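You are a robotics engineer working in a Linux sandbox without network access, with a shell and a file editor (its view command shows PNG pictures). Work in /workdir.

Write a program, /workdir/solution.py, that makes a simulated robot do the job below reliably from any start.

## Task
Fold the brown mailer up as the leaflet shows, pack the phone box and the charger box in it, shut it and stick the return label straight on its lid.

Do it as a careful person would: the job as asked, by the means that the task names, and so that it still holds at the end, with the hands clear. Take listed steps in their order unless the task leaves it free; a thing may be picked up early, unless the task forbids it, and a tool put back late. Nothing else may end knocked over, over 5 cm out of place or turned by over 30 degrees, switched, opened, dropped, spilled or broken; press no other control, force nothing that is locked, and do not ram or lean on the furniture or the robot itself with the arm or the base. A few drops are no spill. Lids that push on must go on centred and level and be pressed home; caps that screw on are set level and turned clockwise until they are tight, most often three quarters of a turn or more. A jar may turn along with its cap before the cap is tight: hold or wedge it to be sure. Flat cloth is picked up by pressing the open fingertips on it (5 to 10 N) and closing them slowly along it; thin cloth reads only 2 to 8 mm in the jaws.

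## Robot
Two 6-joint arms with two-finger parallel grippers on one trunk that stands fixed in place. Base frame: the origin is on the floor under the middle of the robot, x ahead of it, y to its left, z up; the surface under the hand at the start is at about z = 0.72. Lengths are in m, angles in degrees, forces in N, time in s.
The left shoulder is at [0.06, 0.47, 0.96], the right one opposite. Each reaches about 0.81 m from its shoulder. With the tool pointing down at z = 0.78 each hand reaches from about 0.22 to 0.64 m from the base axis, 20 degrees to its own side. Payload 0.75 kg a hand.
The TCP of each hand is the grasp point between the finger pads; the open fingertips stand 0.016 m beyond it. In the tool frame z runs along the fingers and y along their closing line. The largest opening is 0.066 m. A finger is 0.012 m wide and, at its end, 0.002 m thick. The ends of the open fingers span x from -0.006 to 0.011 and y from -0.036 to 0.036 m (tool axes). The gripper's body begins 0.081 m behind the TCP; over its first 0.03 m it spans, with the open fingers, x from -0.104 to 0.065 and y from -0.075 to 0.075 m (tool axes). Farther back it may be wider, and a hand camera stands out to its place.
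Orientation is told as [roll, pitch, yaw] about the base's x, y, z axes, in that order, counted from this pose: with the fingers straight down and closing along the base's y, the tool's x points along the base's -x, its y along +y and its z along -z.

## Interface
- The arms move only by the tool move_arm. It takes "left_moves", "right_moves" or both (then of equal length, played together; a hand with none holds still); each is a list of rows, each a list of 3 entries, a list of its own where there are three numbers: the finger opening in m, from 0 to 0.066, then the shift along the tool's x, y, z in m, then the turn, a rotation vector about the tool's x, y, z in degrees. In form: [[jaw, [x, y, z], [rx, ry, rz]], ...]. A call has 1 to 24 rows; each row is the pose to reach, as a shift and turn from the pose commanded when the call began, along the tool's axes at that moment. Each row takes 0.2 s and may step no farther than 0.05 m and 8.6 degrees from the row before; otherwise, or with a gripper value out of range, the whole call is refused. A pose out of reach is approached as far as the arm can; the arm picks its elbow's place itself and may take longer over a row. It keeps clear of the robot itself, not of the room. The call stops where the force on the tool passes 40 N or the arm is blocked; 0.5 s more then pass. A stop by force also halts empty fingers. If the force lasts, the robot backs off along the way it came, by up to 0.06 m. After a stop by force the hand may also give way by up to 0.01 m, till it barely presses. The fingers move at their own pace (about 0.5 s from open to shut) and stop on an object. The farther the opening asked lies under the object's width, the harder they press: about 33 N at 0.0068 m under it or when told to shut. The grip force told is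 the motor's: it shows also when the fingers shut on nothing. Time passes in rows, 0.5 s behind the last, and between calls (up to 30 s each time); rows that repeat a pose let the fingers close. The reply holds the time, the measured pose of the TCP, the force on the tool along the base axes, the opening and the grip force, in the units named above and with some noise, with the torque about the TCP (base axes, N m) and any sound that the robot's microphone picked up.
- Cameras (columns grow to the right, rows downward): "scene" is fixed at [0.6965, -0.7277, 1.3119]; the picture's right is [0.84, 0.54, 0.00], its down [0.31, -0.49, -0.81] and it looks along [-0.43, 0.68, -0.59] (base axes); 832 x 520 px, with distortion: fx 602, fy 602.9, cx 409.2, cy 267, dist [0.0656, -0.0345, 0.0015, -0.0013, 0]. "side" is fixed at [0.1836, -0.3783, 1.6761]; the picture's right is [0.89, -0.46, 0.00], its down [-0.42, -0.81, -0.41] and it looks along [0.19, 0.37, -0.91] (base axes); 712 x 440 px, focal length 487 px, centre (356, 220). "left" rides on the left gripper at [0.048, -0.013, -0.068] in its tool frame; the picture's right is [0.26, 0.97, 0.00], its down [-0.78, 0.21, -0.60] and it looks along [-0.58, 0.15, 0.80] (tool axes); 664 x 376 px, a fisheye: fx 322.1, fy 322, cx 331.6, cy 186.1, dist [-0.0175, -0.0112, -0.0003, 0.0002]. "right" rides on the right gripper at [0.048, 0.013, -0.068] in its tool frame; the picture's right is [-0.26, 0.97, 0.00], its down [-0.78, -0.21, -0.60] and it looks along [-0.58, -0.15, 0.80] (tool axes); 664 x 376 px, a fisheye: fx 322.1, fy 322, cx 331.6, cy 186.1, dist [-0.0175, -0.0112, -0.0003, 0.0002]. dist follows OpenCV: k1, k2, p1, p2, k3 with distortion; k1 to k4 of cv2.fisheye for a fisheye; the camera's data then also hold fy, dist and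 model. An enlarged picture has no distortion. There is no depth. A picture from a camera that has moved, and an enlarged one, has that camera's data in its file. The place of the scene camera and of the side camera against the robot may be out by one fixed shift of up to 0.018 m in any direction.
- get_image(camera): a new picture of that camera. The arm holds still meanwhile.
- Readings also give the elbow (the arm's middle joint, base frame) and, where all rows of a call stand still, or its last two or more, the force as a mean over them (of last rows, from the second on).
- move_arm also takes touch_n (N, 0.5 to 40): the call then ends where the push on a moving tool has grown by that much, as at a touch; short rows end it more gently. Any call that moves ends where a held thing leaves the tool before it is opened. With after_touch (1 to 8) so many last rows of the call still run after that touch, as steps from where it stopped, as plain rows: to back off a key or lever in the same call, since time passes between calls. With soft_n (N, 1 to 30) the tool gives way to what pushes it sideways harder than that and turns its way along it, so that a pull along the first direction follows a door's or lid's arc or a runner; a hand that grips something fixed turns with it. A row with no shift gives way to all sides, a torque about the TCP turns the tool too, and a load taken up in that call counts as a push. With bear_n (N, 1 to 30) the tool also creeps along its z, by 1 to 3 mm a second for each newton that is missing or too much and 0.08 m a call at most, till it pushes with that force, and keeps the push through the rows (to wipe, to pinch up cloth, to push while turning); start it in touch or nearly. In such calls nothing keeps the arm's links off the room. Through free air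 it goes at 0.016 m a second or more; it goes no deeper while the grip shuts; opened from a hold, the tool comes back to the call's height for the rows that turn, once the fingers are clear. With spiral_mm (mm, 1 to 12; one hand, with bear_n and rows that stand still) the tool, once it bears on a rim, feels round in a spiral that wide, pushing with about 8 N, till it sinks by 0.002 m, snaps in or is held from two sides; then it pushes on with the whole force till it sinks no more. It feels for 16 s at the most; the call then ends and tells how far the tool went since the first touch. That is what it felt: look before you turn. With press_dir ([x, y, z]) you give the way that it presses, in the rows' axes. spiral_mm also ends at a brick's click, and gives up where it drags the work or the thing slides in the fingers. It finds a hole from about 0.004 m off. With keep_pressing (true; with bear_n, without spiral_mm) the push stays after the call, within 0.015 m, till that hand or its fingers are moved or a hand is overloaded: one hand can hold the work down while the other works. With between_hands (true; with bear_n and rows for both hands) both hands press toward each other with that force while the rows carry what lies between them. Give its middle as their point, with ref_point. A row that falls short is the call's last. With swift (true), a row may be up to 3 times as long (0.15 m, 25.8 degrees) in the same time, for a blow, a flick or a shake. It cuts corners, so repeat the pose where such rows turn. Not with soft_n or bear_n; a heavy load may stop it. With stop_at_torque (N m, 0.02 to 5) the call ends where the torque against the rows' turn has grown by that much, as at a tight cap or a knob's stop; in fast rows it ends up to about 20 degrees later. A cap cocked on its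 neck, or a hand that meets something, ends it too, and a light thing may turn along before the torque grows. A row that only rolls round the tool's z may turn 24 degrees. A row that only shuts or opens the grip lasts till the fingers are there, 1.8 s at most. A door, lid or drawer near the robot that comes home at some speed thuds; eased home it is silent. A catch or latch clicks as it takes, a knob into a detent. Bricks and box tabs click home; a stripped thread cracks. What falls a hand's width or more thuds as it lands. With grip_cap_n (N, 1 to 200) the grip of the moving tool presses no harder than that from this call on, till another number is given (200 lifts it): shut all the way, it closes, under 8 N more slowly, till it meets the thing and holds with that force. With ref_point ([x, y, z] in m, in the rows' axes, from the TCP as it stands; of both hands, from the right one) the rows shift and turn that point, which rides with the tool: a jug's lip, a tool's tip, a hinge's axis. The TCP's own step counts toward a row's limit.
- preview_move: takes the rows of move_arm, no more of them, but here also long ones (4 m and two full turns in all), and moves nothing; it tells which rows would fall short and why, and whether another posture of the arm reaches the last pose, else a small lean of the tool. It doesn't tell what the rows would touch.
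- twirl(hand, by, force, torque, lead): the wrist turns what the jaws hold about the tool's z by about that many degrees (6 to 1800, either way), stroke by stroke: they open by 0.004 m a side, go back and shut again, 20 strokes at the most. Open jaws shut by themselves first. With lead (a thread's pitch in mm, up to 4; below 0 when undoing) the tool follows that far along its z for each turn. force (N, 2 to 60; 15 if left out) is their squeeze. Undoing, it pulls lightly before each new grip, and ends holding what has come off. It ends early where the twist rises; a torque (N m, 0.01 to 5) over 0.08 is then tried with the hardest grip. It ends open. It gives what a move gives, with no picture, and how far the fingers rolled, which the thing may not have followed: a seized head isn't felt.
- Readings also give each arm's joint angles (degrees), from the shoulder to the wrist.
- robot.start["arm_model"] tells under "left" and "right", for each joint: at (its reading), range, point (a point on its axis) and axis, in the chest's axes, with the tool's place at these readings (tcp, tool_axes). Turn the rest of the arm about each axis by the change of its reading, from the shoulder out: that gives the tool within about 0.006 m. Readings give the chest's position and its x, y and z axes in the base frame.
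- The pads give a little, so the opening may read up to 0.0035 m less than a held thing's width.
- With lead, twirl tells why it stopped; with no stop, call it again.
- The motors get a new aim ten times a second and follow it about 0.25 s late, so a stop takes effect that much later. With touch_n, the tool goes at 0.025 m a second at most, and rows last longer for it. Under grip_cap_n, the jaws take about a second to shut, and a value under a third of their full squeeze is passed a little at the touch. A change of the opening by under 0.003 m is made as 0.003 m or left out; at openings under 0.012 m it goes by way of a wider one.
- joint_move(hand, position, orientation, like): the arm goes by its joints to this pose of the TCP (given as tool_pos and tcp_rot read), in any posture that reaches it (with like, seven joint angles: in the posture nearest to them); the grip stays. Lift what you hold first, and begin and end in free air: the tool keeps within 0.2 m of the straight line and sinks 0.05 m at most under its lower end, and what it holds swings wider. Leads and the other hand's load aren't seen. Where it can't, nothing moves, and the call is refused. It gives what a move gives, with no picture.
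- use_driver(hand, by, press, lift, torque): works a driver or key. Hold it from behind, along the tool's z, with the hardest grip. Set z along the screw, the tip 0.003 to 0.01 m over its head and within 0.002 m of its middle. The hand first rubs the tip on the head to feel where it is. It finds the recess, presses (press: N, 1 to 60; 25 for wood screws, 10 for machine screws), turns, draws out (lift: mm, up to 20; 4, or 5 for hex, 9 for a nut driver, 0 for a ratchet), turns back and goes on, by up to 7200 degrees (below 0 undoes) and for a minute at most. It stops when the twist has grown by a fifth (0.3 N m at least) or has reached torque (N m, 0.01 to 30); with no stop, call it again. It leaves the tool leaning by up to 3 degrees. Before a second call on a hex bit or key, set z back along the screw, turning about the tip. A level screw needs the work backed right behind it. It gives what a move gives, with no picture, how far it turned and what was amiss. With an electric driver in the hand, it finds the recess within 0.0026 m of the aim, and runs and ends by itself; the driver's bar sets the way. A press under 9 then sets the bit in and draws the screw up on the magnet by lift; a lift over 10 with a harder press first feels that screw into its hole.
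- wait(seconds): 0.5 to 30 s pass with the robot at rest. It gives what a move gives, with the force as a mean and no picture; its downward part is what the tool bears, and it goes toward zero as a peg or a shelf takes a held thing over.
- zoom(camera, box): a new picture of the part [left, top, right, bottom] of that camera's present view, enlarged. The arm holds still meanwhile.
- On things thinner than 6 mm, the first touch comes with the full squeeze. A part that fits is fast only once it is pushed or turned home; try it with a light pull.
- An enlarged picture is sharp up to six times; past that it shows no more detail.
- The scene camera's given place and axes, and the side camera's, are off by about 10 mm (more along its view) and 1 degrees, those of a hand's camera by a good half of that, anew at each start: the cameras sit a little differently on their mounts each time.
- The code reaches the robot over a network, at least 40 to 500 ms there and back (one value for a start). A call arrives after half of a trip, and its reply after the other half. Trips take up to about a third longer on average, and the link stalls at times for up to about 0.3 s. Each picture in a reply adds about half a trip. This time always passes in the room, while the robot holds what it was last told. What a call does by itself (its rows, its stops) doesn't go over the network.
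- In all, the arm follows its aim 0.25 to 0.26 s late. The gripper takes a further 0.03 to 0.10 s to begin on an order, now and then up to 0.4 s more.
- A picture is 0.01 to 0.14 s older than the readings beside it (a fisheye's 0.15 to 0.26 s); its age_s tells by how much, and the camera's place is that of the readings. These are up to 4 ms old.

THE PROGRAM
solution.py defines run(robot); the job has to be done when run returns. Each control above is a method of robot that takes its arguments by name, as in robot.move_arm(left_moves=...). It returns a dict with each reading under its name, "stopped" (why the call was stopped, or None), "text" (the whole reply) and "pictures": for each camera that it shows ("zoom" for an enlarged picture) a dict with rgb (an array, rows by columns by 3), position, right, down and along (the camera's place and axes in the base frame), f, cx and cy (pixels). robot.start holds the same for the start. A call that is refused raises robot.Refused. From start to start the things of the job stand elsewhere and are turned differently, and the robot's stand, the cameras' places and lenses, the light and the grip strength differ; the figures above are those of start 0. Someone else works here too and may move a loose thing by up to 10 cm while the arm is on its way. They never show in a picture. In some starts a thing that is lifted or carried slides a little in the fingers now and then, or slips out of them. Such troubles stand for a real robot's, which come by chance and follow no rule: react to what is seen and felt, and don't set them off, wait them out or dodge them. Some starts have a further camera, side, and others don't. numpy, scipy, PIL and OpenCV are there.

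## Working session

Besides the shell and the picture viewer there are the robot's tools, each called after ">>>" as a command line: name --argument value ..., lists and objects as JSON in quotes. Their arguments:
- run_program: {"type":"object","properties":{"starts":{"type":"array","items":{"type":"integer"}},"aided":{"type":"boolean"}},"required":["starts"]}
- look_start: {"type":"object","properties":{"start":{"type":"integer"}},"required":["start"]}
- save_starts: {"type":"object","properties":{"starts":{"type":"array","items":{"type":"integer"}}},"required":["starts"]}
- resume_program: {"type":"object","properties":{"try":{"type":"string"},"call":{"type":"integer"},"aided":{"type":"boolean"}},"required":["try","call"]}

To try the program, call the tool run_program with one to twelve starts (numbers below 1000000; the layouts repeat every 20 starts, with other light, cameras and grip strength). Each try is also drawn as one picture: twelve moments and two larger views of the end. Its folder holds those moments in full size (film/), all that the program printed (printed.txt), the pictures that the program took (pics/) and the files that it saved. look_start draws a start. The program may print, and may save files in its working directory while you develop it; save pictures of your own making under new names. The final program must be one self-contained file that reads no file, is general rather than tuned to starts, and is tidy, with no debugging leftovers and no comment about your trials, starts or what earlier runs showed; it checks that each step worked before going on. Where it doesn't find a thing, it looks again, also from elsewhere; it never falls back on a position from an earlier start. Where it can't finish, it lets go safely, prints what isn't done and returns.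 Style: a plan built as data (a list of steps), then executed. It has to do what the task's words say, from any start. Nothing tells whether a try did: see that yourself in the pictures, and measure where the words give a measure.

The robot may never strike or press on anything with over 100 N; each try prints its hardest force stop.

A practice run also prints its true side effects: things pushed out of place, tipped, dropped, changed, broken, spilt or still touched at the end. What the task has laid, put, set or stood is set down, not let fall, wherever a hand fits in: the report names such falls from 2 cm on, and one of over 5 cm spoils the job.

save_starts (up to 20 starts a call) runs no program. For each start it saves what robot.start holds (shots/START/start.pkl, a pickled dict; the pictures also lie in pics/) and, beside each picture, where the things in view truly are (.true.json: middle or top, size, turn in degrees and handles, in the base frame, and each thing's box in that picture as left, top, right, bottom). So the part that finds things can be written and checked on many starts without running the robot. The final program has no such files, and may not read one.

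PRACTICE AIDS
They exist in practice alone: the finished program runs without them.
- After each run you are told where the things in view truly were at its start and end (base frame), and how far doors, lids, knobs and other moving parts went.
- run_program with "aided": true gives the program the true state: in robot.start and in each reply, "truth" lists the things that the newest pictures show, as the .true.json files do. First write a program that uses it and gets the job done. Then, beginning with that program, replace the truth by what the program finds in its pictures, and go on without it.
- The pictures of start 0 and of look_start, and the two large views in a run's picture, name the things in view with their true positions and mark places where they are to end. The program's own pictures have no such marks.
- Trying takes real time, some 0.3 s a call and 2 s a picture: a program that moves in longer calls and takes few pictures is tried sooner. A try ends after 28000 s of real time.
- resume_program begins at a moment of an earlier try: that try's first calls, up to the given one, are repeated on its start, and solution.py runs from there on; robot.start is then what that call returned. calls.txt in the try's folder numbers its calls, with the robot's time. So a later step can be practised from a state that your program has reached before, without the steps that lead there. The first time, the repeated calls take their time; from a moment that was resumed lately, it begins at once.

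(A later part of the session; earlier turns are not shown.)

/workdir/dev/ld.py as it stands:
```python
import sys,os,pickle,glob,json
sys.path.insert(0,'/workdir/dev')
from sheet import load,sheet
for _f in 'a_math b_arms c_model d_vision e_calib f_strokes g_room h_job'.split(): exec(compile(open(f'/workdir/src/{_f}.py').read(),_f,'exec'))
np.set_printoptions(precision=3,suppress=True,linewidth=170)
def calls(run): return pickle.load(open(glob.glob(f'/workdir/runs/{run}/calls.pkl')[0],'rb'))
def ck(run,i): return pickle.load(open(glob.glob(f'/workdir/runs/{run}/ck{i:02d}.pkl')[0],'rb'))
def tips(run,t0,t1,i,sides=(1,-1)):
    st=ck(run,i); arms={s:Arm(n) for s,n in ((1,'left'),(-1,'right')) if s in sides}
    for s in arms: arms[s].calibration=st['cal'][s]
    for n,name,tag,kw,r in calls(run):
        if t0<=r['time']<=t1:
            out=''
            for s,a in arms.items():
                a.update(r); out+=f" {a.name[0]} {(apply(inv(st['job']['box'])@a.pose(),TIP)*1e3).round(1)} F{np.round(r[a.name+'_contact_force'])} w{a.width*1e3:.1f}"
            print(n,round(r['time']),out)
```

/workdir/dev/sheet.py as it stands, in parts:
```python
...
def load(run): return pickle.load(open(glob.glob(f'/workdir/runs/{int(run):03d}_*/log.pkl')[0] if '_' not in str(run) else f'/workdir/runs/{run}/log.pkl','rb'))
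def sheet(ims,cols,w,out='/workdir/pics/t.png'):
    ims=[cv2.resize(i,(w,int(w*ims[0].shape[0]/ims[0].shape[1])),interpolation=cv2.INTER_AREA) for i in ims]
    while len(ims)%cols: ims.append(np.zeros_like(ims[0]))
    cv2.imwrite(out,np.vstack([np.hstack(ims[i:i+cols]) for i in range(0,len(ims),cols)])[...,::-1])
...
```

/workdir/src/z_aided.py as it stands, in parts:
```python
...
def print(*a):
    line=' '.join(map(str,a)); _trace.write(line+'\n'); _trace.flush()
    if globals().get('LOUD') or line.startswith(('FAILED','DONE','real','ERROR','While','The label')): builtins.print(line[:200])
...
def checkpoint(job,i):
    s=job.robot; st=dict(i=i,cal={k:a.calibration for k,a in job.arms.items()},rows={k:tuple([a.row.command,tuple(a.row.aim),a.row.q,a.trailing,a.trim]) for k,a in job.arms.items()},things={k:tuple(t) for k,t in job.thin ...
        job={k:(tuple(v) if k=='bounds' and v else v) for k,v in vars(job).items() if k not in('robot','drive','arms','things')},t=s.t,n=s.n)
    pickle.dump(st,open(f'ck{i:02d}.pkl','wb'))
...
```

>>> run_program --starts '[22,28,34,37,38,26]' --aided true

```text
start 22: the program ran to its end; ended at 1543 s after 885 calls; force stops 0; side effects: none; picture: runs/090_start22/film.png
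truly, at the start (base frame, m): brown mailer middle [0.263, -0.011, 0.721], turned -106.0 degrees; phone box middle [0.521, 0.186, 0.729], turned -61.0 degrees; brown mailer inside top [0.267, -0.012, 0.723], turned -106.0 degrees; charger box middle [0.412, 0.263, 0.729], turned -58.0 degrees; return label middle [0.425, -0.266, 0.795], turned -121.0 degrees; brown mailer right lid wing middle [0.397, -0.163, 0.721], turned to 0.0 degrees (shut 90.0, open 0.0); label feeder middle [0.462, -0.288, 0.757], turned -121.0 degrees; brown mailer right back ear middle [0.311, -0.15, 0.721], turned to 0.0 degrees (shut 90.0, open 0.0); brown mailer lid middle [0.427, -0.058, 0.721], turned to -0.0 degrees (shut 90.0, open 0.0); brown mailer back wall middle [0.346, -0.035, 0.721], turned to -0.0 degrees (shut 90.0, open 0.0); brown mailer tuck flap middle [0.504, -0.081, 0.721], turned to -0.0 degrees (shut 90.0, open 0.0); brown mailer right outer wall middle [0.227, -0.134, 0.721], turned to -0.0 degrees (shut 90.0, open 0.0); brown mailer right wall top middle [0.218, -0.166, 0.721], turned to 0.0 degrees (shut 90.0, open 0.0); brown mailer left wall top middle [0.307, 0.143, 0.721], turned to 0.0 degrees (shut 90.0, open 0.0); brown mailer right inner wall middle [0.209, -0.197, 0.721], turned to 0.0 degrees (shut 90.0, open 0.0); brown mailer left outer wall middle [0.298, 0.112, 0.721], turned to -0.0 degrees (shut 90.0, open 0.0)
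truly, at the end (base frame, m): brown mailer middle [0.412, 0.001, 0.721], turned -84.0 degrees; phone box middle [0.422, -0.001, 0.732], turned -84.0 degrees; brown mailer inside top [0.416, 0.001, 0.723], turned -84.0 degrees; return label middle [0.417, -0.021, 0.78], turned -84.0 degrees; label feeder middle [0.462, -0.288, 0.757], turned -121.0 degrees; brown mailer right wall top middle [0.422, -0.094, 0.78], turned to 93.4 degrees (shut 90.0, open 0.0); brown mailer left wall top middle [0.402, 0.095, 0.78], turned to 90.9 degrees (shut 90.0, open 0.0); brown mailer right outer wall middle [0.423, -0.097, 0.751], turned to 89.5 degrees (shut 90.0, open 0.0); brown mailer left outer wall middle [0.402, 0.099, 0.751], turned to 89.5 degrees (shut 90.0, open 0.0); brown mailer right lid wing middle [0.422, -0.086, 0.756], turned to 88.9 degrees (shut 90.0, open 0.0); brown mailer right inner wall middle [0.422, -0.09, 0.751], turned to 85.9 degrees (shut 90.0, open 0.0); brown mailer right back ear middle [0.453, -0.091, 0.749], turned to 89.5 degrees (shut 90.0, open 0.0); brown mailer left lid wing middle [0.404, 0.088, 0.757], turned to 88.9 degrees (shut 90.0, open 0.0); brown mailer left inner wall middle [0.403, 0.092, 0.751], turned to 88.4 degrees (shut 90.0, open 0.0); brown mailer left back ear middle [0.433, 0.099, 0.749], turned to 89.5 degrees (shut 90.0, open 0.0); brown mailer left front ear middle [0.37, 0.092, 0.75], turned to 89.5 degrees (shut 90.0, open 0.0)
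truly, parts that move: brown mailer right lid wing turns from 90 (shut) to 0 (open) degrees: 0 at the start, 0 to 96 on the way, 88.9 at the end; brown mailer right back ear turns from 90 (shut) to 0 (open) degrees: 0 at the start, -22.2 to 153 on the way, 89.5 at the end; brown mailer lid turns from 90 (shut) to 0 (open) degrees: -0 at the start, -6.1 to 91.4 on the way, 91.4 at the end; brown mailer back wall turns from 90 (shut) to 0 (open) degrees: -0 at the start, -0.3 to 145.7 on the way, 91 at the end; brown mailer tuck flap turns from 90 (shut) to 0 (open) degrees: -0 at the start, -1.8 to 120.6 on the way, 88.2 at the end; brown mailer right outer wall turns from 90 (shut) to 0 (open) degrees: -0 at the start, -3.5 to 90.4 on the way, 89.5 at the end; brown mailer right wall top turns from 90 (shut) to 0 (open) degrees: 0 at the start, -0.4 to 99.8 on the way, 93.4 at the end; brown mailer left wall top turns from 90 (shut) to 0 (open) degrees: 0 at the start, -0.6 to 99.8 on the way, 90.9 at the end
ERROR PicklingError("Can't pickle <class '<run_path>.Hold'>: import of module '<run_path>' failed") [('run', 2204), ('checkpoint', 2190)]
real 888

start 28: the program ran to its end; ended at 836 s after 509 calls; force stops 4, the hardest at 40 N; side effects: none; picture: runs/090_start28/film.png
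truly, at the start (base frame, m): brown mailer middle [0.291, 0.025, 0.721], turned -82.0 degrees; phone box middle [0.619, 0.236, 0.729], turned 107.0 degrees; brown mailer inside top [0.295, 0.026, 0.723], turned -82.0 degrees; charger box middle [0.382, 0.28, 0.729], turned -125.0 degrees; return label middle [0.442, -0.299, 0.795], turned -64.0 degrees; brown mailer right outer wall middle [0.309, -0.102, 0.721], turned to -0.0 degrees (shut 90.0, open 0.0); brown mailer right wall top middle [0.313, -0.134, 0.721], turned to 0.0 degrees (shut 90.0, open 0.0); brown mailer right back ear middle [0.391, -0.082, 0.721], turned to 0.0 degrees (shut 90.0, open 0.0); brown mailer right inner wall middle [0.318, -0.166, 0.721], turned to 0.0 degrees (shut 90.0, open 0.0); brown mailer right front ear middle [0.224, -0.105, 0.721], turned to -0.0 degrees (shut 90.0, open 0.0); brown mailer back wall middle [0.376, 0.037, 0.721], turned to -0.0 degrees (shut 90.0, open 0.0); brown mailer left back ear middle [0.358, 0.155, 0.721], turned to 0.0 degrees (shut 90.0, open 0.0); brown mailer right lid wing middle [0.476, -0.059, 0.721], turned to 0.0 degrees (shut 90.0, open 0.0); brown mailer left lid wing middle [0.445, 0.156, 0.721], turned to 0.0 degrees (shut 90.0, open 0.0); brown mailer left wall top middle [0.269, 0.184, 0.721], turned to 0.0 degrees (shut 90.0, open 0.0); brown mailer left inner wall middle [0.264, 0.216, 0.721], turned to 0.0 degrees (shut 90.0, open 0.0)
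truly, at the end (base frame, m): brown mailer middle [0.339, -0.011, 0.721], turned -92.0 degrees; phone box middle [0.619, 0.236, 0.729], turned 107.0 degrees; brown mailer inside top [0.343, -0.011, 0.723], turned -92.0 degrees; charger box middle [0.398, 0.297, 0.729], turned -149.0 degrees; return label middle [0.442, -0.299, 0.795], turned -64.0 degrees; brown mailer right lid wing middle [0.408, -0.122, 0.835], turned to -0.6 degrees (shut 90.0, open 0.0); brown mailer left lid wing middle [0.416, 0.095, 0.835], turned to 0.2 degrees (shut 90.0, open 0.0); brown mailer right inner wall middle [0.332, -0.203, 0.727], turned to 11.3 degrees (shut 90.0, open 0.0); brown mailer left inner wall middle [0.345, 0.182, 0.728], turned to 12.2 degrees (shut 90.0, open 0.0); brown mailer right wall top middle [0.333, -0.172, 0.722], turned to 0.2 degrees (shut 90.0, open 0.0); brown mailer left wall top middle [0.344, 0.15, 0.722], turned to -0.1 degrees (shut 90.0, open 0.0); label feeder middle [0.481, -0.281, 0.757], turned -64.0 degrees; brown mailer right front ear middle [0.3, -0.105, 0.753], turned to 88.6 degrees (shut 90.0, open 0.0); brown mailer right outer wall middle [0.334, -0.139, 0.722], turned to 0.1 degrees (shut 90.0, open 0.0); brown mailer right back ear middle [0.371, -0.104, 0.753], turned to 96.8 degrees (shut 90.0, open 0.0); brown mailer left outer wall middle [0.343, 0.117, 0.722], turned to 0.0 degrees (shut 90.0, open 0.0)
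truly, parts that move: brown mailer right outer wall turns from 90 (shut) to 0 (open) degrees: -0 at the start, -5.9 to 1.3 on the way, 0.1 at the end; brown mailer right wall top turns from 90 (shut) to 0 (open) degrees: 0 at the start, -2.5 to 5.8 on the way, 0.2 at the end; brown mailer right back ear turns from 90 (shut) to 0 (open) degrees: 0 at the start, -11.5 to 172 on the way, 96.8 at the end; brown mailer right inner wall turns from 90 (shut) to 0 (open) degrees: 0 at the start, -2.1 to 33.2 on the way, 11.3 at the end; brown mailer right front ear turns from 90 (shut) to 0 (open) degrees: -0 at the start, -28.3 to 163.8 on the way, 88.6 at the end; brown mailer back wall turns from 90 (shut) to 0 (open) degrees: -0 at the start, -0.3 to 141.5 on the way, 81.6 at the end; brown mailer left back ear turns from 90 (shut) to 0 (open) degrees: 0 at the start, -21.5 to 172 on the way, 90.3 at the end; brown mailer right lid wing turns from 90 (shut) to 0 (open) degrees: 0 at the start, -0.7 to 1.1 on the way, -0.6 at the end
While trying to lift the left side: stopped in row 7 (left hand): the force on the tool passed its limit at 40 N (the readings are from after the stop); the commanded pose is now the measured one
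While trying to lift the left side: stopped in row 7 (left hand): the force on the tool passed its limit at 40 N (the readings are from after the stop); the commanded pose is now the measured one
While trying to lift the left side: stopped in row 7 (left hand): the force on the tool passed its limit at 40 N (the readings are from after the stop); the commanded pose is now the measured one
While trying to lift the left side: stopped in row 7 (left hand): the force on the tool passed its limit at 40 N (the readings are from after the stop); the commanded pose is now the measured one
FAILED lift the left side
real 512

start 34: the program ran to its end; ended at 1448 s after 686 calls; force stops 3, the hardest at 41 N; side effects: none; picture: runs/090_start34/film.png
truly, at the start (base frame, m): brown mailer middle [0.276, 0.034, 0.721], turned -64.0 degrees; phone box middle [0.5, 0.26, 0.729], turned 172.0 degrees; brown mailer inside top [0.279, 0.036, 0.723], turned -64.0 degrees; charger box middle [0.534, 0.361, 0.729], turned -98.0 degrees; return label middle [0.308, -0.256, 0.795], turned -99.0 degrees; brown mailer right wall top middle [0.347, -0.11, 0.721], turned to 0.0 degrees (shut 90.0, open 0.0); brown mailer right outer wall middle [0.332, -0.081, 0.721], turned to -0.0 degrees (shut 90.0, open 0.0); brown mailer right inner wall middle [0.361, -0.139, 0.721], turned to 0.0 degrees (shut 90.0, open 0.0); label feeder middle [0.351, -0.263, 0.757], turned -99.0 degrees; brown mailer left lid wing middle [0.381, 0.207, 0.721], turned to 0.0 degrees (shut 90.0, open 0.0); brown mailer right front ear middle [0.253, -0.111, 0.721], turned to -0.0 degrees (shut 90.0, open 0.0); brown mailer right back ear middle [0.405, -0.036, 0.721], turned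 to 0.0 degrees (shut 90.0, open 0.0); brown mailer left back ear middle [0.298, 0.179, 0.721], turned to 0.0 degrees (shut 90.0, open 0.0); brown mailer lid middle [0.428, 0.11, 0.721], turned to -0.0 degrees (shut 90.0, open 0.0); brown mailer back wall middle [0.353, 0.072, 0.721], turned to -0.0 degrees (shut 90.0, open 0.0); brown mailer front wall middle [0.199, -0.004, 0.721], turned to 0.0 degrees (shut 90.0, open 0.0)
truly, at the end (base frame, m): brown mailer middle [0.676, -0.244, 0.813], turned 140.0 degrees; phone box middle [0.5, 0.26, 0.729], turned 172.0 degrees; brown mailer inside top [0.675, -0.248, 0.813], turned 140.0 degrees; charger box middle [0.534, 0.361, 0.729], turned -98.0 degrees; return label middle [0.308, -0.256, 0.795], turned -99.0 degrees; white display middle [0.375, -0.38, 0.722], turned -90.0 degrees; red earpiece middle [0.305, -0.405, 0.722], turned -90.0 degrees; silver charging socket middle [0.305, -0.355, 0.722], turned -90.0 degrees; label feeder middle [0.351, -0.263, 0.757], turned -99.0 degrees; grey keypad middle [0.455, -0.38, 0.723], turned -90.0 degrees; blue battery cover middle [0.225, -0.36, 0.724], turned -90.0 degrees; blue front shell middle [0.285, -0.53, 0.725], turned -90.0 degrees; green main board middle [0.485, -0.51, 0.73], turned -90.0 degrees; grey inner frame middle [0.2, -0.53, 0.725], turned -90.0 degrees; brown mailer right back ear middle [0.65, -0.264, 0.912], turned to 90.0 degrees (shut 90.0, open 0.0); brown mailer back wall middle [0.661, -0.306, 0.823], turned to 89.1 degrees (shut 90.0, open 0.0)
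truly, parts that move: brown mailer right wall top turns from 90 (shut) to 0 (open) degrees: 0 at the start, -0.5 to 22.3 on the way, 8.8 at the end; brown mailer right outer wall turns from 90 (shut) to 0 (open) degrees: -0 at the start, -0.9 to 91.1 on the way, 45.7 at the end; brown mailer right inner wall turns from 90 (shut) to 0 (open) degrees: 0 at the start, 0 to 27.8 on the way, 10 at the end; brown mailer left lid wing turns from 90 (shut) to 0 (open) degrees: 0 at the start, -1.9 to 0.3 on the way, -1.1 at the end; brown mailer right front ear turns from 90 (shut) to 0 (open) degrees: -0 at the start, -20.5 to 166.6 on the way, 89.4 at the end; brown mailer right back ear turns from 90 (shut) to 0 (open) degrees: 0 at the start, -10.9 to 168.5 on the way, 90 at the end; brown mailer left back ear turns from 90 (shut) to 0 (open) degrees: 0 at the start, -26.2 to 172 on the way, 89.5 at the end; brown mailer lid turns from 90 (shut) to 0 (open) degrees: -0 at the start, -0.9 to 0.2 on the way, -0.2 at the end
While trying to roll the right side over: stopped in row 9 (right hand): the force on the tool passed its limit at 40 N (the readings are from after the stop); the commanded pose is now the measured o
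While trying to roll the right side over: stopped in row 5 (right hand): the force on the tool passed its limit at 41 N (the readings are from after the stop); the commanded pose is now the measured o
While trying to roll the right side over: the right arm falls short
While trying to roll the right side over: the right arm falls short
FAILED roll the right side over
real 920

start 37: the program ran to its end; ended at 1731 s after 1085 calls; force stops 3, the hardest at 41 N; side effects: none; picture: runs/090_start37/film.png
truly, at the start (base frame, m): brown mailer middle [0.313, -0.054, 0.721], turned -59.0 degrees; phone box middle [0.5, 0.194, 0.729], turned -15.0 degrees; brown mailer inside top [0.317, -0.052, 0.723], turned -59.0 degrees; charger box middle [0.374, 0.24, 0.729], turned 17.0 degrees; return label middle [0.381, -0.337, 0.795], turned -67.0 degrees; brown mailer right front ear middle [0.302, -0.2, 0.721], turned to -0.0 degrees (shut 90.0, open 0.0); brown mailer right outer wall middle [0.379, -0.164, 0.722], turned to 0.0 degrees (shut 90.0, open 0.0); brown mailer right wall top middle [0.395, -0.192, 0.722], turned to -0.0 degrees (shut 90.0, open 0.0); brown mailer front wall middle [0.24, -0.097, 0.721], turned to -0.0 degrees (shut 90.0, open 0.0); brown mailer right inner wall middle [0.412, -0.22, 0.722], turned to -0.0 degrees (shut 90.0, open 0.0); brown mailer right back ear middle [0.447, -0.114, 0.722], turned to 0.0 degrees (shut 90.0, open 0.0); brown mailer back wall middle [0.387, -0.01, 0.721], turned to -0.0 degrees (shut 90.0, open 0.0); label feeder middle [0.42, -0.32, 0.757], turned -67.0 degrees; brown mailer left back ear middle [0.325, 0.093, 0.722], turned to 0.0 degrees (shut 90.0, open 0.0); brown mailer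 left lid wing middle [0.405, 0.127, 0.722], turned to 0.0 degrees (shut 90.0, open 0.0); brown mailer left front ear middle [0.179, 0.006, 0.721], turned to -0.0 degrees (shut 90.0, open 0.0)
truly, at the end (base frame, m): brown mailer middle [0.414, -0.002, 0.721], turned -85.0 degrees; phone box middle [0.424, -0.001, 0.732], turned -86.0 degrees; charger box middle [0.407, 0.0, 0.75], turned -84.0 degrees; return label middle [0.419, -0.026, 0.78], turned -85.0 degrees; label feeder middle [0.42, -0.32, 0.757], turned -67.0 degrees; brown mailer left wall top middle [0.406, 0.093, 0.78], turned to 91.3 degrees (shut 90.0, open 0.0); brown mailer right wall top middle [0.422, -0.097, 0.78], turned to 93.6 degrees (shut 90.0, open 0.0); brown mailer left outer wall middle [0.406, 0.096, 0.751], turned to 89.5 degrees (shut 90.0, open 0.0); brown mailer left lid wing middle [0.408, 0.085, 0.757], turned to 88.9 degrees (shut 90.0, open 0.0); brown mailer left inner wall middle [0.407, 0.089, 0.751], turned to 88.1 degrees (shut 90.0, open 0.0); brown mailer left front ear middle [0.375, 0.09, 0.75], turned to 89.5 degrees (shut 90.0, open 0.0); brown mailer left back ear middle [0.437, 0.095, 0.749], turned to 89.5 degrees (shut 90.0, open 0.0); brown mailer right outer wall middle [0.422, -0.1, 0.751], turned to 89.6 degrees (shut 90.0, open 0.0); brown mailer right lid wing middle [0.422, -0.09, 0.756], turned to 88.5 degrees (shut 90.0, open 0.0); brown mailer right inner wall middle [0.421, -0.094, 0.751], turned to 86.1 degrees (shut 90.0, open 0.0); brown mailer right front ear middle [0.39, -0.1, 0.75], turned to 89.5 degrees (shut 90.0, open 0.0)
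truly, parts that move: brown mailer right front ear turns from 90 (shut) to 0 (open) degrees: -0 at the start, -27.9 to 165.2 on the way, 89.5 at the end; brown mailer right outer wall turns from 90 (shut) to 0 (open) degrees: 0 at the start, -3.4 to 90.4 on the way, 89.6 at the end; brown mailer right wall top turns from 90 (shut) to 0 (open) degrees: -0 at the start, -0.7 to 99.5 on the way, 93.6 at the end; brown mailer front wall turns from 90 (shut) to 0 (open) degrees: -0 at the start, -0 to 147 on the way, 89.3 at the end; brown mailer right inner wall turns from 90 (shut) to 0 (open) degrees: -0 at the start, -0 to 119.7 on the way, 86.1 at the end; brown mailer right back ear turns from 90 (shut) to 0 (open) degrees: 0 at the start, -20.3 to 152.4 on the way, 89.5 at the end; brown mailer back wall turns from 90 (shut) to 0 (open) degrees: -0 at the start, -0.1 to 144.9 on the way, 91 at the end; brown mailer left back ear turns from 90 (shut) to 0 (open) degrees: 0 at the start, -28.5 to 171.8 on the way, 89.5 at the end
While trying to raise the front wall: stopped in row 17 (left hand): the force on the tool passed its limit at 40 N (the readings are from after the stop); the commanded pose is now the measured one
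While trying to raise the front wall: stopped in row 11 (left hand): the force on the tool passed its limit at 40 N (the readings are from after the stop); the commanded pose is now the measured one
While trying to raise the front wall: stopped in row 10 (left hand): the force on the tool passed its limit at 41 N (the readings are from after the stop); the commanded pose is now the measured one
While trying to loosen the left side: an arm is kept from its way
While trying to loosen the left side: an arm is kept from its way
While trying to stick the label on: the label cannot be brought to the lid
ERROR PicklingError("Can't pickle <class '<run_path>.Hold'>: import of module '<run_path>' failed") [('run', 2204), ('checkpoint', 2190)]
real 1131

start 38: the program ran to its end; ended at 1595 s after 985 calls; force stops 1, the hardest at 41 N; side effects: none; picture: runs/090_start38/film.png
truly, at the start (base frame, m): brown mailer middle [0.306, -0.139, 0.721], turned -88.0 degrees; phone box middle [0.481, 0.152, 0.729], turned 87.0 degrees; brown mailer inside top [0.31, -0.139, 0.723], turned -88.0 degrees; charger box middle [0.335, 0.189, 0.729], turned -64.0 degrees; return label middle [0.397, -0.373, 0.795], turned -86.0 degrees; brown mailer left inner wall middle [0.3, 0.054, 0.721], turned to 0.0 degrees (shut 90.0, open 0.0); brown mailer left wall top middle [0.301, 0.021, 0.721], turned to 0.0 degrees (shut 90.0, open 0.0); brown mailer left outer wall middle [0.302, -0.011, 0.721], turned to -0.0 degrees (shut 90.0, open 0.0); brown mailer left back ear middle [0.387, -0.017, 0.721], turned to 0.0 degrees (shut 90.0, open 0.0); label feeder middle [0.44, -0.37, 0.757], turned -86.0 degrees; brown mailer right back ear middle [0.395, -0.256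, 0.721], turned to 0.0 degrees (shut 90.0, open 0.0); brown mailer right outer wall middle [0.31, -0.267, 0.721], turned to -0.0 degrees (shut 90.0, open 0.0); brown mailer right wall top middle [0.311, -0.3, 0.721], turned to 0.0 degrees (shut 90.0, open 0.0); brown mailer left front ear middle [0.218, -0.022, 0.721], turned to -0.0 degrees (shut 90.0, open 0.0); brown mailer right inner wall middle [0.312, -0.332, 0.721], turned to 0.0 degrees (shut 90.0, open 0.0); brown mailer left lid wing middle [0.474, -0.025, 0.721], turned to 0.0 degrees (shut 90.0, open 0.0)
truly, at the end (base frame, m): brown mailer middle [0.417, -0.016, 0.721], turned -85.0 degrees; phone box middle [0.426, -0.021, 0.732], turned 94.0 degrees; brown mailer inside top [0.421, -0.016, 0.723], turned -85.0 degrees; charger box middle [0.412, -0.017, 0.75], turned -85.0 degrees; return label middle [0.423, -0.037, 0.78], turned -85.0 degrees; label feeder middle [0.44, -0.37, 0.757], turned -86.0 degrees; brown mailer left wall top middle [0.41, 0.079, 0.78], turned to 92.9 degrees (shut 90.0, open 0.0); brown mailer right wall top middle [0.425, -0.111, 0.78], turned to 94.8 degrees (shut 90.0, open 0.0); brown mailer left outer wall middle [0.41, 0.082, 0.751], turned to 89.5 degrees (shut 90.0, open 0.0); brown mailer right outer wall middle [0.425, -0.115, 0.751], turned to 89.6 degrees (shut 90.0, open 0.0); brown mailer left lid wing middle [0.411, 0.071, 0.757], turned to 88.9 degrees (shut 90.0, open 0.0); brown mailer right lid wing middle [0.425, -0.104, 0.756], turned to 88.3 degrees (shut 90.0, open 0.0); brown mailer left inner wall middle [0.41, 0.075, 0.751], turned to 86.4 degrees (shut 90.0, open 0.0); brown mailer right inner wall middle [0.425, -0.108, 0.751], turned to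 85.1 degrees (shut 90.0, open 0.0); brown mailer left front ear middle [0.378, 0.076, 0.75], turned to 89.5 degrees (shut 90.0, open 0.0); brown mailer right front ear middle [0.393, -0.114, 0.75], turned to 89.5 degrees (shut 90.0, open 0.0)
truly, parts that move: brown mailer left inner wall turns from 90 (shut) to 0 (open) degrees: 0 at the start, -0.1 to 110.5 on the way, 86.4 at the end; brown mailer left wall top turns from 90 (shut) to 0 (open) degrees: 0 at the start, -0.9 to 99.6 on the way, 92.9 at the end; brown mailer left outer wall turns from 90 (shut) to 0 (open) degrees: -0 at the start, -4.4 to 90.7 on the way, 89.5 at the end; brown mailer left back ear turns from 90 (shut) to 0 (open) degrees: 0 at the start, -22.5 to 172 on the way, 89.5 at the end; brown mailer right back ear turns from 90 (shut) to 0 (open) degrees: 0 at the start, -27.5 to 152.1 on the way, 89.5 at the end; brown mailer right outer wall turns from 90 (shut) to 0 (open) degrees: -0 at the start, -0.2 to 90.5 on the way, 89.6 at the end; brown mailer right wall top turns from 90 (shut) to 0 (open) degrees: 0 at the start, -0.1 to 98.7 on the way, 94.8 at the end; brown mailer left front ear turns from 90 (shut) to 0 (open) degrees: -0 at the start, -22.8 to 165 on the way, 89.5 at the end
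While trying to lift the left side: stopped in row 7 (left hand): the force on the tool passed its limit at 41 N (the readings are from after the stop); the commanded pose is now the measured one
While trying to crease the tuck flap: the left hand does not hold what it should
ERROR PicklingError("Can't pickle <class '<run_path>.Hold'>: import of module '<run_path>' failed") [('run', 2204), ('checkpoint', 2190)]
real 958

start 26: the program ran to its end; ended at 1243 s after 722 calls; force stops 2, the hardest at 40 N; side effects: none; picture: runs/090_start26/film.png
truly, at the start (base frame, m): brown mailer middle [0.268, 0.11, 0.721], turned -76.0 degrees; phone box middle [0.469, 0.361, 0.729], turned -170.0 degrees; brown mailer inside top [0.272, 0.111, 0.723], turned -76.0 degrees; charger box middle [0.34, 0.324, 0.729], turned -48.0 degrees; return label middle [0.443, -0.177, 0.795], turned -80.0 degrees; brown mailer right outer wall middle [0.299, -0.014, 0.721], turned to -0.0 degrees (shut 90.0, open 0.0); brown mailer right wall top middle [0.306, -0.046, 0.721], turned to 0.0 degrees (shut 90.0, open 0.0); brown mailer right front ear middle [0.214, -0.027, 0.721], turned to -0.0 degrees (shut 90.0, open 0.0); brown mailer right inner wall middle [0.314, -0.077, 0.721], turned to 0.0 degrees (shut 90.0, open 0.0); brown mailer right back ear middle [0.379, 0.014, 0.721], turned to 0.0 degrees (shut 90.0, open 0.0); brown mailer front wall middle [0.185, 0.09, 0.721], turned to 0.0 degrees (shut 90.0, open 0.0); brown mailer back wall middle [0.352, 0.131, 0.721], turned to -0.0 degrees (shut 90.0, open 0.0); brown mailer right lid wing middle [0.46, 0.046, 0.721], turned to 0.0 degrees (shut 90.0, open 0.0); brown mailer left inner wall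 middle [0.222, 0.298, 0.721], turned to 0.0 degrees (shut 90.0, open 0.0); brown mailer left back ear middle [0.321, 0.247, 0.721], turned to 0.0 degrees (shut 90.0, open 0.0); brown mailer left lid wing middle [0.408, 0.257, 0.721], turned to 0.0 degrees (shut 90.0, open 0.0)
truly, at the end (base frame, m): brown mailer middle [0.334, 0.041, 0.721], turned -90.0 degrees; phone box middle [0.469, 0.361, 0.729], turned -170.0 degrees; brown mailer inside top [0.338, 0.041, 0.723], turned -90.0 degrees; charger box middle [0.344, 0.33, 0.729], turned -39.0 degrees; return label middle [0.442, -0.181, 0.795], turned -78.0 degrees; brown mailer right lid wing middle [0.405, -0.068, 0.835], turned to 0.9 degrees (shut 90.0, open 0.0); brown mailer left lid wing middle [0.407, 0.149, 0.835], turned to 0.1 degrees (shut 90.0, open 0.0); brown mailer left wall top middle [0.335, 0.174, 0.773], turned to 40.6 degrees (shut 90.0, open 0.0); brown mailer left inner wall middle [0.335, 0.145, 0.784], turned to 70.4 degrees (shut 90.0, open 0.0); brown mailer right inner wall middle [0.332, -0.152, 0.726], turned to 9.1 degrees (shut 90.0, open 0.0); brown mailer right wall top middle [0.333, -0.12, 0.722], turned to -0.5 degrees (shut 90.0, open 0.0); brown mailer left outer wall middle [0.335, 0.157, 0.746], turned to 54.0 degrees (shut 90.0, open 0.0); silver charging socket middle [0.355, -0.305, 0.722], turned -90.0 degrees; blue battery cover middle [0.275, -0.31, 0.724], turned -90.0 degrees; brown mailer left back ear middle [0.371, 0.14, 0.753], turned to 81.2 degrees (shut 90.0, open 0.0); brown mailer left front ear middle [0.3, 0.137, 0.752], turned to 89.4 degrees (shut 90.0, open 0.0)
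truly, parts that move: brown mailer right outer wall turns from 90 (shut) to 0 (open) degrees: -0 at the start, -3.4 to 1.1 on the way, 0.4 at the end; brown mailer right wall top turns from 90 (shut) to 0 (open) degrees: 0 at the start, -0.7 to 10.5 on the way, -0.5 at the end; brown mailer right front ear turns from 90 (shut) to 0 (open) degrees: -0 at the start, -25.3 to 164.9 on the way, 86.4 at the end; brown mailer right inner wall turns from 90 (shut) to 0 (open) degrees: 0 at the start, 0 to 29.1 on the way, 9.1 at the end; brown mailer right back ear turns from 90 (shut) to 0 (open) degrees: 0 at the start, -19.9 to 170.4 on the way, 89 at the end; brown mailer front wall turns from 90 (shut) to 0 (open) degrees: 0 at the start, 0 to 145.4 on the way, 84.2 at the end; brown mailer back wall turns from 90 (shut) to 0 (open) degrees: -0 at the start, -0.4 to 85.5 on the way, 82 at the end; brown mailer right lid wing turns from 90 (shut) to 0 (open) degrees: 0 at the start, -1.4 to 1.2 on the way, 0.9 at the end
While trying to raise the front wall: stopped in row 6 (left hand): the force on the tool passed its limit at 40 N (the readings are from after the stop); the commanded pose is now the measured one
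While trying to roll the left side over: stopped in row 4 (left hand): the force on the tool passed its limit at 40 N (the readings are from after the stop); the commanded pose is now the measured one
While trying to roll the left side over: the inner wall has not stayed down
While trying to roll the left side over: the inner wall has not stayed down
While trying to roll the left side over: the inner wall has not stayed down
FAILED roll the left side over
real 747
```

```bash
cd /workdir; sed -i "s/job={k:(tuple(v) if k=='bounds' and v else v)/job={k:(tuple(v) if k in('bounds','hold') and v else v)/" src/z_aided.py; sed -n '/^6 /,$p' runs/090_start28/trace.txt | cut -c1-170 | head -30; echo ======; sed -n '/^8 /,/^9 /p' runs/090_start38/trace.txt | cut -c1-170; echo =====; sed -n '/^10 /,$p' runs/090_start34/trace.txt | cut -c1-200; echo =====;  sed -n '/^8 /,$p' runs/090_start26/trace.txt | cut -c1-200; cat dev/calls.py dev/sheet.py
```

```text
6 fold the right ears in @280
  plan 64 opt0 [0.345 0.1  ] 16 tow=1 gap 24 margin 9 lee 4 things 4
  500s #42  | moved [ 0 -1] -1 
  plan 38 opt0 [0.346 0.099] 15 tow=None gap 18 margin 9 lee 4 things 4
   ! 535 row 18 (right hand): the held thing left the tool
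  568s #44 front=86 front_earR=90 back_earR=97 | moved [3 0] 2 
7 fold the left ears in @337
  plan 34 opt0 [0.345 0.   ] 0 tow=0 gap 22 margin 17 lee 10 things 4
  596s #46  | moved [0 1] 0 
  plan 5 opt0 [0.345 0.001] 0 tow=None gap 28 margin 15 lee 10 things 4
    settle 614s [1.3] [2.6]
  656s #48 front_earL=89 back_earL=92 | moved [ 4 -1] -2 
8 lift the left side @391
  plan 12 opt0 [0.349 0.001] -1 tow=None gap 18 margin 26 lee 10 things 4
   ! 684 row 7 (left hand):  at 40 N 
While trying to lift the left side: stopped in row 7 (left hand): the force on the tool passed its limit at 40 N (the readings are from after the stop); the commanded pos
    at [('lift_side', 1859), ('work', 1762), ('perform', 445)] call 409 t 686 #50
  704s #52  | moved [-3 -4] 0 
  plan 5 opt0 [ 0.346 -0.003] -1 tow=None gap 22 margin 23 lee 10 things 4
   ! 726 row 7 (left hand):  at 40 N 
While trying to lift the left side: stopped in row 7 (left hand): the force on the tool passed its limit at 40 N (the readings are from after the stop); the commanded pos
    at [('lift_side', 1859), ('work', 1762), ('perform', 445)] call 435 t 727 #54
  745s #56  | moved [-2 -4] 0 
  plan 6 opt0 [ 0.344 -0.006] -2 tow=None gap 26 margin 20 lee 10 things 4
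   ! 769 row 7 (left hand):  at 40 N 
While trying to lift the left side: stopped in row 7 (left hand): the force on the tool passed its limit at 40 N (the readings are from after the stop); the commanded pos
    at [('lift_side', 1859), ('work', 1762), ('perform', 445)] call 463 t 770 #58
  788s #60  | moved [-2 -3] 0 
  plan 6 opt0 [ 0.342 -0.009] -2 tow=None gap 26 margin 18 lee 10 things 4
   ! 816 row 7 (left hand):  at 40 N 
======
8 lift the left side @422
  plan 2 opt0 [0.355 0.027] 5 tow=None gap 22 margin 15 lee 10 things 4
   ! 732 row 7 (left hand):  at 41 N 
While trying to lift the left side: stopped in row 7 (left hand): the force on the tool passed its limit at 41 N (the readings are from after the stop); the commanded pos
    at [('lift_side', 1859), ('work', 1762), ('perform', 445)] call 435 t 734 #54
  751s #56  | moved [-3 -6] 0 
  plan 9 opt0 [0.353 0.021] 5 tow=None gap 18 margin 13 lee 10 things 4
  798s #58 outerL=48 innerL=11 | moved [1 3] 0  topL!9
9 roll the left side over @478
=====
10 lift the right side @497
  plan 52 opt0 [0.44 0.01] 12 tow=0 gap 22 margin 17 lee 5 things 4
  1039s #60 front=90 front_earL=90 back_earL=90 topL=90 front_earR=93 | moved [-1  0] 0 
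  plan 32 opt0 [0.439 0.01 ] 12 tow=None gap 18 margin 17 lee 5 things 4
  1089s #62 outerR=48 | moved [ 1 -2] 0 
11 roll the right side over @541
  plan 32 opt0 [0.44  0.008] 12 tow=None gap 18 margin 101 lee 5 things 4
   ! 1162 row 9 (right hand):  at 40 N 
While trying to roll the right side over: stopped in row 9 (right hand): the force on the tool passed its limit at 40 N (the readings are from after the stop); the commanded pose is now the measured o
    at [('roll_side', 1874), ('work', 1762), ('perform', 445)] call 572 t 1163 #64
  1187s #66 topR=4 innerR=17 | moved [6 7] 3 
  plan 26 opt0 [0.444 0.016] 15 tow=None gap 33 margin 91 lee 4 things 4
   ! 1242 row 5 (right hand):  at 41 N 
While trying to roll the right side over: stopped in row 5 (right hand): the force on the tool passed its limit at 41 N (the readings are from after the stop); the commanded pose is now the measured o
    at [('roll_side', 1874), ('work', 1762), ('perform', 445)] call 609 t 1244 #68
    search (misfit 1.000)
    search (misfit 1.000)
    search (misfit 1.000)
  1302s #74  | moved [-353  -53] 2 m100.0
  plan 5413 opt0 [0.345 0.01 ] -20 tow=1 gap 23 margin 6 lee 12 things 4
  plan 5413 opt0 [0.345 0.01 ] -20 tow=1 gap 23 margin 6 lee 12 things 3
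  plan 5413 opt0 [0.345 0.01 ] -20 tow=1 gap 23 margin 6 lee 12 things 3
   ! 1339 right hand out of reach: row 7 (row 7: the arm would meet the robot's body; short by 0.026 m and 1.0 degrees)
   ! 1340 right hand out of reach: row 1 (row 1: the arm would meet the robot's body; short by 0.048 m and 1.0 degrees)
While trying to roll the right side over: the right arm falls short
    at [('roll_side', 1873), ('make_room', 1732), ('perform', 445)] call 639 t 1340 #76
    search (misfit 1.000)
    search (misfit 1.000)
    search (misfit 1.000)
  1372s #82  | moved [-16 -87] -4 m100.0
  plan 5238 opt0 [0.335 0.1  ] 0 tow=1 gap 58 margin 14 lee 9 things 4
  plan 5238 opt0 [0.335 0.1  ] 0 tow=1 gap 58 margin 14 lee 9 things 3
  plan 5238 opt0 [0.335 0.1  ] 0 tow=1 gap 58 margin 14 lee 9 things 3
   refused joint_move it found no way there; nothing moved
   ! 1410 right hand out of reach: row 2 (row 2: the arm would meet the robot's body; short by 0.014 m and 1.0 degrees)
   ! 1411 right hand out of reach: row 1 (row 1: the arm would meet the robot's body; short by 0.042 m and 1.0 degrees)
While trying to roll the right side over: the right arm falls short
    at [('roll_side', 1873), ('make_room', 1732), ('perform', 445)] call 664 t 1411 #84
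   refused joint_move it found no way there; nothing moved
    search (misfit 1.000)
    search (misfit 1.000)
    search (misfit 1.000)
  1447s #90  | moved [-15 -17] 0 m100.0
FAILED roll the right side over
settles [2.1 2.2 0.8]
real 920
=====
8 lift the left side @484
  plan 17 opt0 [ 0.347 -0.006] -12 tow=None gap 22 margin 13 lee 4 things 4
  870s #59 outerL=44 | moved [ 0 -1] 0 
9 roll the left side over @508
  plan 17 opt0 [ 0.347 -0.007] -12 tow=None gap 22 margin 13 lee 5 things 4
   ! 916 row 4 (left hand):  at 40 N 
While trying to roll the left side over: stopped in row 4 (left hand): the force on the tool passed its limit at 40 N (the readings are from after the stop); the commanded pose is now the measured one
    at [('roll_side', 1874), ('work', 1762), ('perform', 445)] call 531 t 918 #61
  938s #63 back=81 outerL=53 | moved [ 5 -5] -2 
  plan 35 opt0 [ 0.351 -0.013] -14 tow=None gap 14 margin 15 lee 4 things 4
  1022s #65 front_earL=9 outerL=57 innerL=19 | moved [ 8 -2] -2 m0.7 topL!12 front_earL!96
While trying to roll the left side over: the inner wall has not stayed down
    at [('roll_side', 1877)] call 587 t 1022 #67
  1031s #69 front_earL=88 back_earL=107 | moved [-2  0] 0  topL!12
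  plan 57 opt0 [0.33 0.04] 0 tow=0 gap 22 margin 9 lee 7 things 4
  1069s #71 back_earL=112 | moved [ 1 -1] 0  topL!12 back_earL!81
  plan 5 opt0 [0.331 0.039] 0 tow=None gap 22 margin 9 lee 7 things 4
  1154s #73 back_earL=82 topL=52 innerL=56 | moved [-1  0] 0  topL!42 innerL!69
While trying to roll the left side over: the inner wall has not stayed down
    at [('roll_side', 1877)] call 667 t 1154 #75
  1162s #77  | moved [ 1 -1] 0  topL!42 innerL!69
  plan 5 opt0 [0.33  0.039] 0 tow=None gap 22 margin 9 lee 7 things 4
  1235s #79  | moved [0 1] -1  topL!41 innerL!70
While trying to roll the left side over: the inner wall has not stayed down
    at [('roll_side', 1877)] call 714 t 1235 #81
  1243s #83 front_earL=84 | moved [0 0] 0  topL!41 innerL!70
FAILED roll the left side over
settles [2.8 3.1 1. ]
real 747
import sys,pickle,glob,numpy as np
C=pickle.load(open(glob.glob(f'/workdir/runs/{sys.argv[1]}/calls.pkl')[0],'rb')); lo,hi=map(float,sys.argv[2:4])
for n,name,tag,kw,r in C:
    if lo<=r['time']<=hi:
        who=''.join(k[0]+str(len(v)) for k,v in kw.items() if k.endswith('moves')) or name[0]+kw.get('hand',' ')[0]
        print(n,f"{r['time']:.0f}",who,*[f"{h[0]}{(np.array(r[h+'_tool_pos'])*1e3-[0,0,720]).round().astype(int)}F{np.round(r[h+'_contact_force']).astype(int)}w{r[h+'_gripper_width']*1e3:.0f}/{r[h+'_grasp_force']:.0f}" for h in('left','right')],(r['stopped'] or '')[11:45])
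import sys,pickle,glob,numpy as np,cv2
def load(run): return pickle.load(open(glob.glob(f'/workdir/runs/{int(run):03d}_*/log.pkl')[0] if '_' not in str(run) else f'/workdir/runs/{run}/log.pkl','rb'))
def sheet(ims,cols,w,out='/workdir/pics/t.png'):
    ims=[cv2.resize(i,(w,int(w*ims[0].shape[0]/ims[0].shape[1])),interpolation=cv2.INTER_AREA) for i in ims]
    while len(ims)%cols: ims.append(np.zeros_like(ims[0]))
    cv2.imwrite(out,np.vstack([np.hstack(ims[i:i+cols]) for i in range(0,len(ims),cols)])[...,::-1])
if __name__=='__main__':
    L=load(sys.argv[1])
    if len(sys.argv)==2:
        print(' | '.join(f"{i}:{'LR'[e['side']<0]}{'*' if e.get('look') else ''} {e['t']:.0f}" for i,e in enumerate(L)))
    else:
        ims=[]
        for i in eval(sys.argv[4]):
            im=L[i]['c']['rgb'].copy(); cv2.putText(im,f"{i} {'LR'[L[i]['side']<0]} {L[i]['t']:.0f}",(5,25),0,0.8,(255,255,0),2); ims.append(im)
        sheet(ims,int(sys.argv[2]),int(sys.argv[3]))
```

```bash
cd /workdir; python3 - <<'EOF'
exec(open('/workdir/dev/ld.py').read())
print('28'); tips('090_start28',678,686,8,(1,))
print('38'); tips('090_start38',726,734,8,(1,))
print('34'); tips('090_start34',1112,1165,11,(-1,))
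print('34b'); tips('090_start34',1210,1270,11,(-1,))
print('26'); tips('090_start26',890,920,9,(1,))
L=load('090_start28'); A=[L[50]['c']['rgb'],L[51]['c']['rgb']]
L=load('090_start34'); A+=[L[65]['c']['rgb'],L[69]['c']['rgb']]
L=load('090_start26'); A+=[L[61]['c']['rgb'],L[62]['c']['rgb']]
sheet(A,2,664)
EOF
```

```text
28
405 679  l [-10.1 194.2 146.2] F[-0.  0.  1.] w49.6
406 681  l [-25.8 214.3  21.2] F[-3.  0.  2.] w49.6
407 682  l [-24.6 214.3  22.3] F[-1.  0. -3.] w49.6
408 684  l [-20.5 204.8  21.2] F[ 1. -1.  0.] w49.6
409 686  l [-20.6 205.   21.2] F[ 2. -1.  0.] w49.6
38
432 728  l [-18.4 193.6 148.2] F[-1. -1.  0.] w50.1
433 730  l [-25.5 213.4  21.8] F[-2.  1.  3.] w50.1
434 732  l [-23.4 206.4  19.6] F[-1.  4.  6.] w49.8
435 734  l [-23.4 206.3  19.7] F[-1.  2.  4.] w49.8
34
551 1113  r [ -31.1 -176.2   61.3] F[-6. -3.  2.] w15.5
552 1115  r [ -27.5 -174.9   62.7] F[-5. -3.  1.] w15.5
553 1116  r [ -27.4 -173.8   62.8] F[ 4.  3. -2.] w15.5
554 1117  r [ -29.9 -174.2   61.2] F[ 5.  4. -3.] w15.5
555 1118  r [ -29.2 -175.4   63.4] F[ 3.  1. -3.] w15.5
556 1121  r [ -28.5 -118.6   53.2] F[-5. -5.  2.] w54.0
557 1123  r [ -28.3 -122.8   41.8] F[-5. -7.  3.] w50.5
558 1125  r [ -32.4 -122.5   30.5] F[-4. -6.  2.] w42.8
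559 1136  r [ -32.4 -122.3   30.5] F[-2. -4.  3.] w42.7
560 1138  r [ -24.3 -119.7   35.9] F[-10. -17.   5.] w41.9
561 1141  r [  -9.8 -122.7   29.4] F[ -7. -11.   6.] w24.2
562 1142  r [ -15.4 -109.9   28.4] F[ 9.  4. -3.] w0.0
563 1145  r [ -16.  -109.8   28.3] F[ -8. -13.  24.] w0.0
564 1147  r [ -14.7 -112.7   29.7] F[ -9. -16.  16.] w8.3
565 1148  r [ -16.3 -114.9   31.7] F[ 4. -5. -0.] w11.8
566 1150  r [ -17.9 -108.5   32.1] F[ 0. -4. -1.] w0.0
567 1153  r [ -14.3 -108.    29.8] F[ -7. -10.  32.] w0.0
568 1155  r [ -14.2 -112.2   31.1] F[ -7. -15.  17.] w8.3
569 1156  r [ -14.6 -114.    31.6] F[ 6. -4.  0.] w11.2
570 1159  r [ -16.9 -107.8   31.7] F[ 5. -2. -2.] w0.0
571 1162  r [ -11.5 -110.7   31.2] F[ 1. -0.  1.] w0.0
572 1163  r [ -11.4 -110.4   31.2] F[ 1. -1.  2.] w0.0
573 1165  r [ -11.5 -110.3   31.2] F[-0. -1.  2.] w0.0
34b
595 1210  r [   1.9 -185.6  144.2] F[-2. -1.  0.] w16.1
596 1212  r [   2.  -185.6  144.1] F[-2. -0.  0.] w16.1
597 1213  r [   2.  -185.7  144.1] F[-3.  0.  0.] w16.1
598 1214  r [   2.  -185.9  144.1] F[-2. -0. -0.] w16.1
599 1216  r [   2.2 -185.7  144.2] F[-2. -1. -0.] w16.1
600 1218  r [ -13.6 -167.7   59.8] F[-5. -3.  2.] w16.1
601 1220  r [ -15.  -168.9   60.1] F[ 7.  2. -2.] w16.1
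602 1221  r [ -13.6 -169.3   62.7] F[ 6.  3. -2.] w16.1
603 1224  r [ -17.  -112.9   56.4] F[-5. -5.  3.] w53.9
604 1225  r [ -15.5 -115.5   53.2] F[-9. -9. 12.] w51.0
605 1227  r [ -14.1 -114.3   56. ] F[-13. -14.  25.] w43.7
606 1238  r [ -13.  -113.8   55.8] F[-10. -12.  23.] w43.5
607 1240  r [  -7.6 -109.9   55.9] F[-11. -20.  19.] w41.7
608 1242  r [  -3.4 -106.4   58.8] F[5. 2. 4.] w34.9
609 1244  r [  -3.3 -105.8   59.4] F[3. 1. 2.] w31.8
610 1245  r [  -3.4 -105.8   59.4] F[4. 1. 2.] w31.8
613 1248  r [  -3.5 -105.4   60.7] F[ 4.  2. -9.] w31.5
614 1250  r [  -5.1 -115.6   94.7] F[ 16.  15. -23.] w32.1
615 1252  r [  -6.4 -115.2   92.3] F[ 7.  5. -8.] w31.8
616 1254  r [  -2.1 -118.1  122.3] F[  4.   6. -20.] w32.1
617 1256  r [   5.5 -123.6  154.2] F[-0.  1. -3.] w31.9
618 1259  r [   6.1 -123.4  155.4] F[ 0.  0. -3.] w31.9
619 1260  r [   6.4 -123.6  155.8] F[ 0.  1. -2.] w31.9
620 1262  r [   6.7 -123.3  156.4] F[ 1.  1. -3.] w31.9
621 1263  r [   8.8 -122.9  158. ] F[ 4.  4. -1.] w65.9
622 1268  r [  -0.6 -238.5  162.7] F[-3. -3. -1.] w65.9
623 1270  r [  -0.3 -238.8  163. ] F[-3. -1. -1.] w65.9
26
520 891  l [-14.8 192.8 145.5] F[ 0. -0.  2.] w15.6
521 892  l [-14.8 192.9 145.4] F[ 0. -1.  0.] w15.6
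522 894  l [-15.  193.1 145.2] F[0. 0. 0.] w15.6
523 896  l [-28.1 175.6  60. ] F[-4.  3.  2.] w15.6
524 897  l [-28.4 174.6  61.7] F[ 4. -3. -4.] w15.6
525 899  l [-28.7 117.8  54.8] F[-3.  7.  4.] w53.4
526 900  l [-26.3 121.2  44.9] F[-3.  9.  4.] w50.0
527 902  l [-30.4 121.4  36.8] F[-3.  7.  3.] w43.8
528 912  l [-30.2 121.1  36.8] F[-1.  6.  4.] w43.4
529 915  l [-26.4 116.5  40.7] F[-10.  24.  12.] w41.8
530 916  l [-20.2 115.6  40.9] F[1. 2. 3.] w33.8
531 918  l [-20.  116.1  41. ] F[2. 1. 2.] w34.0
532 919  l [-20.  116.1  41. ] F[2. 1. 0.] w34.0
```

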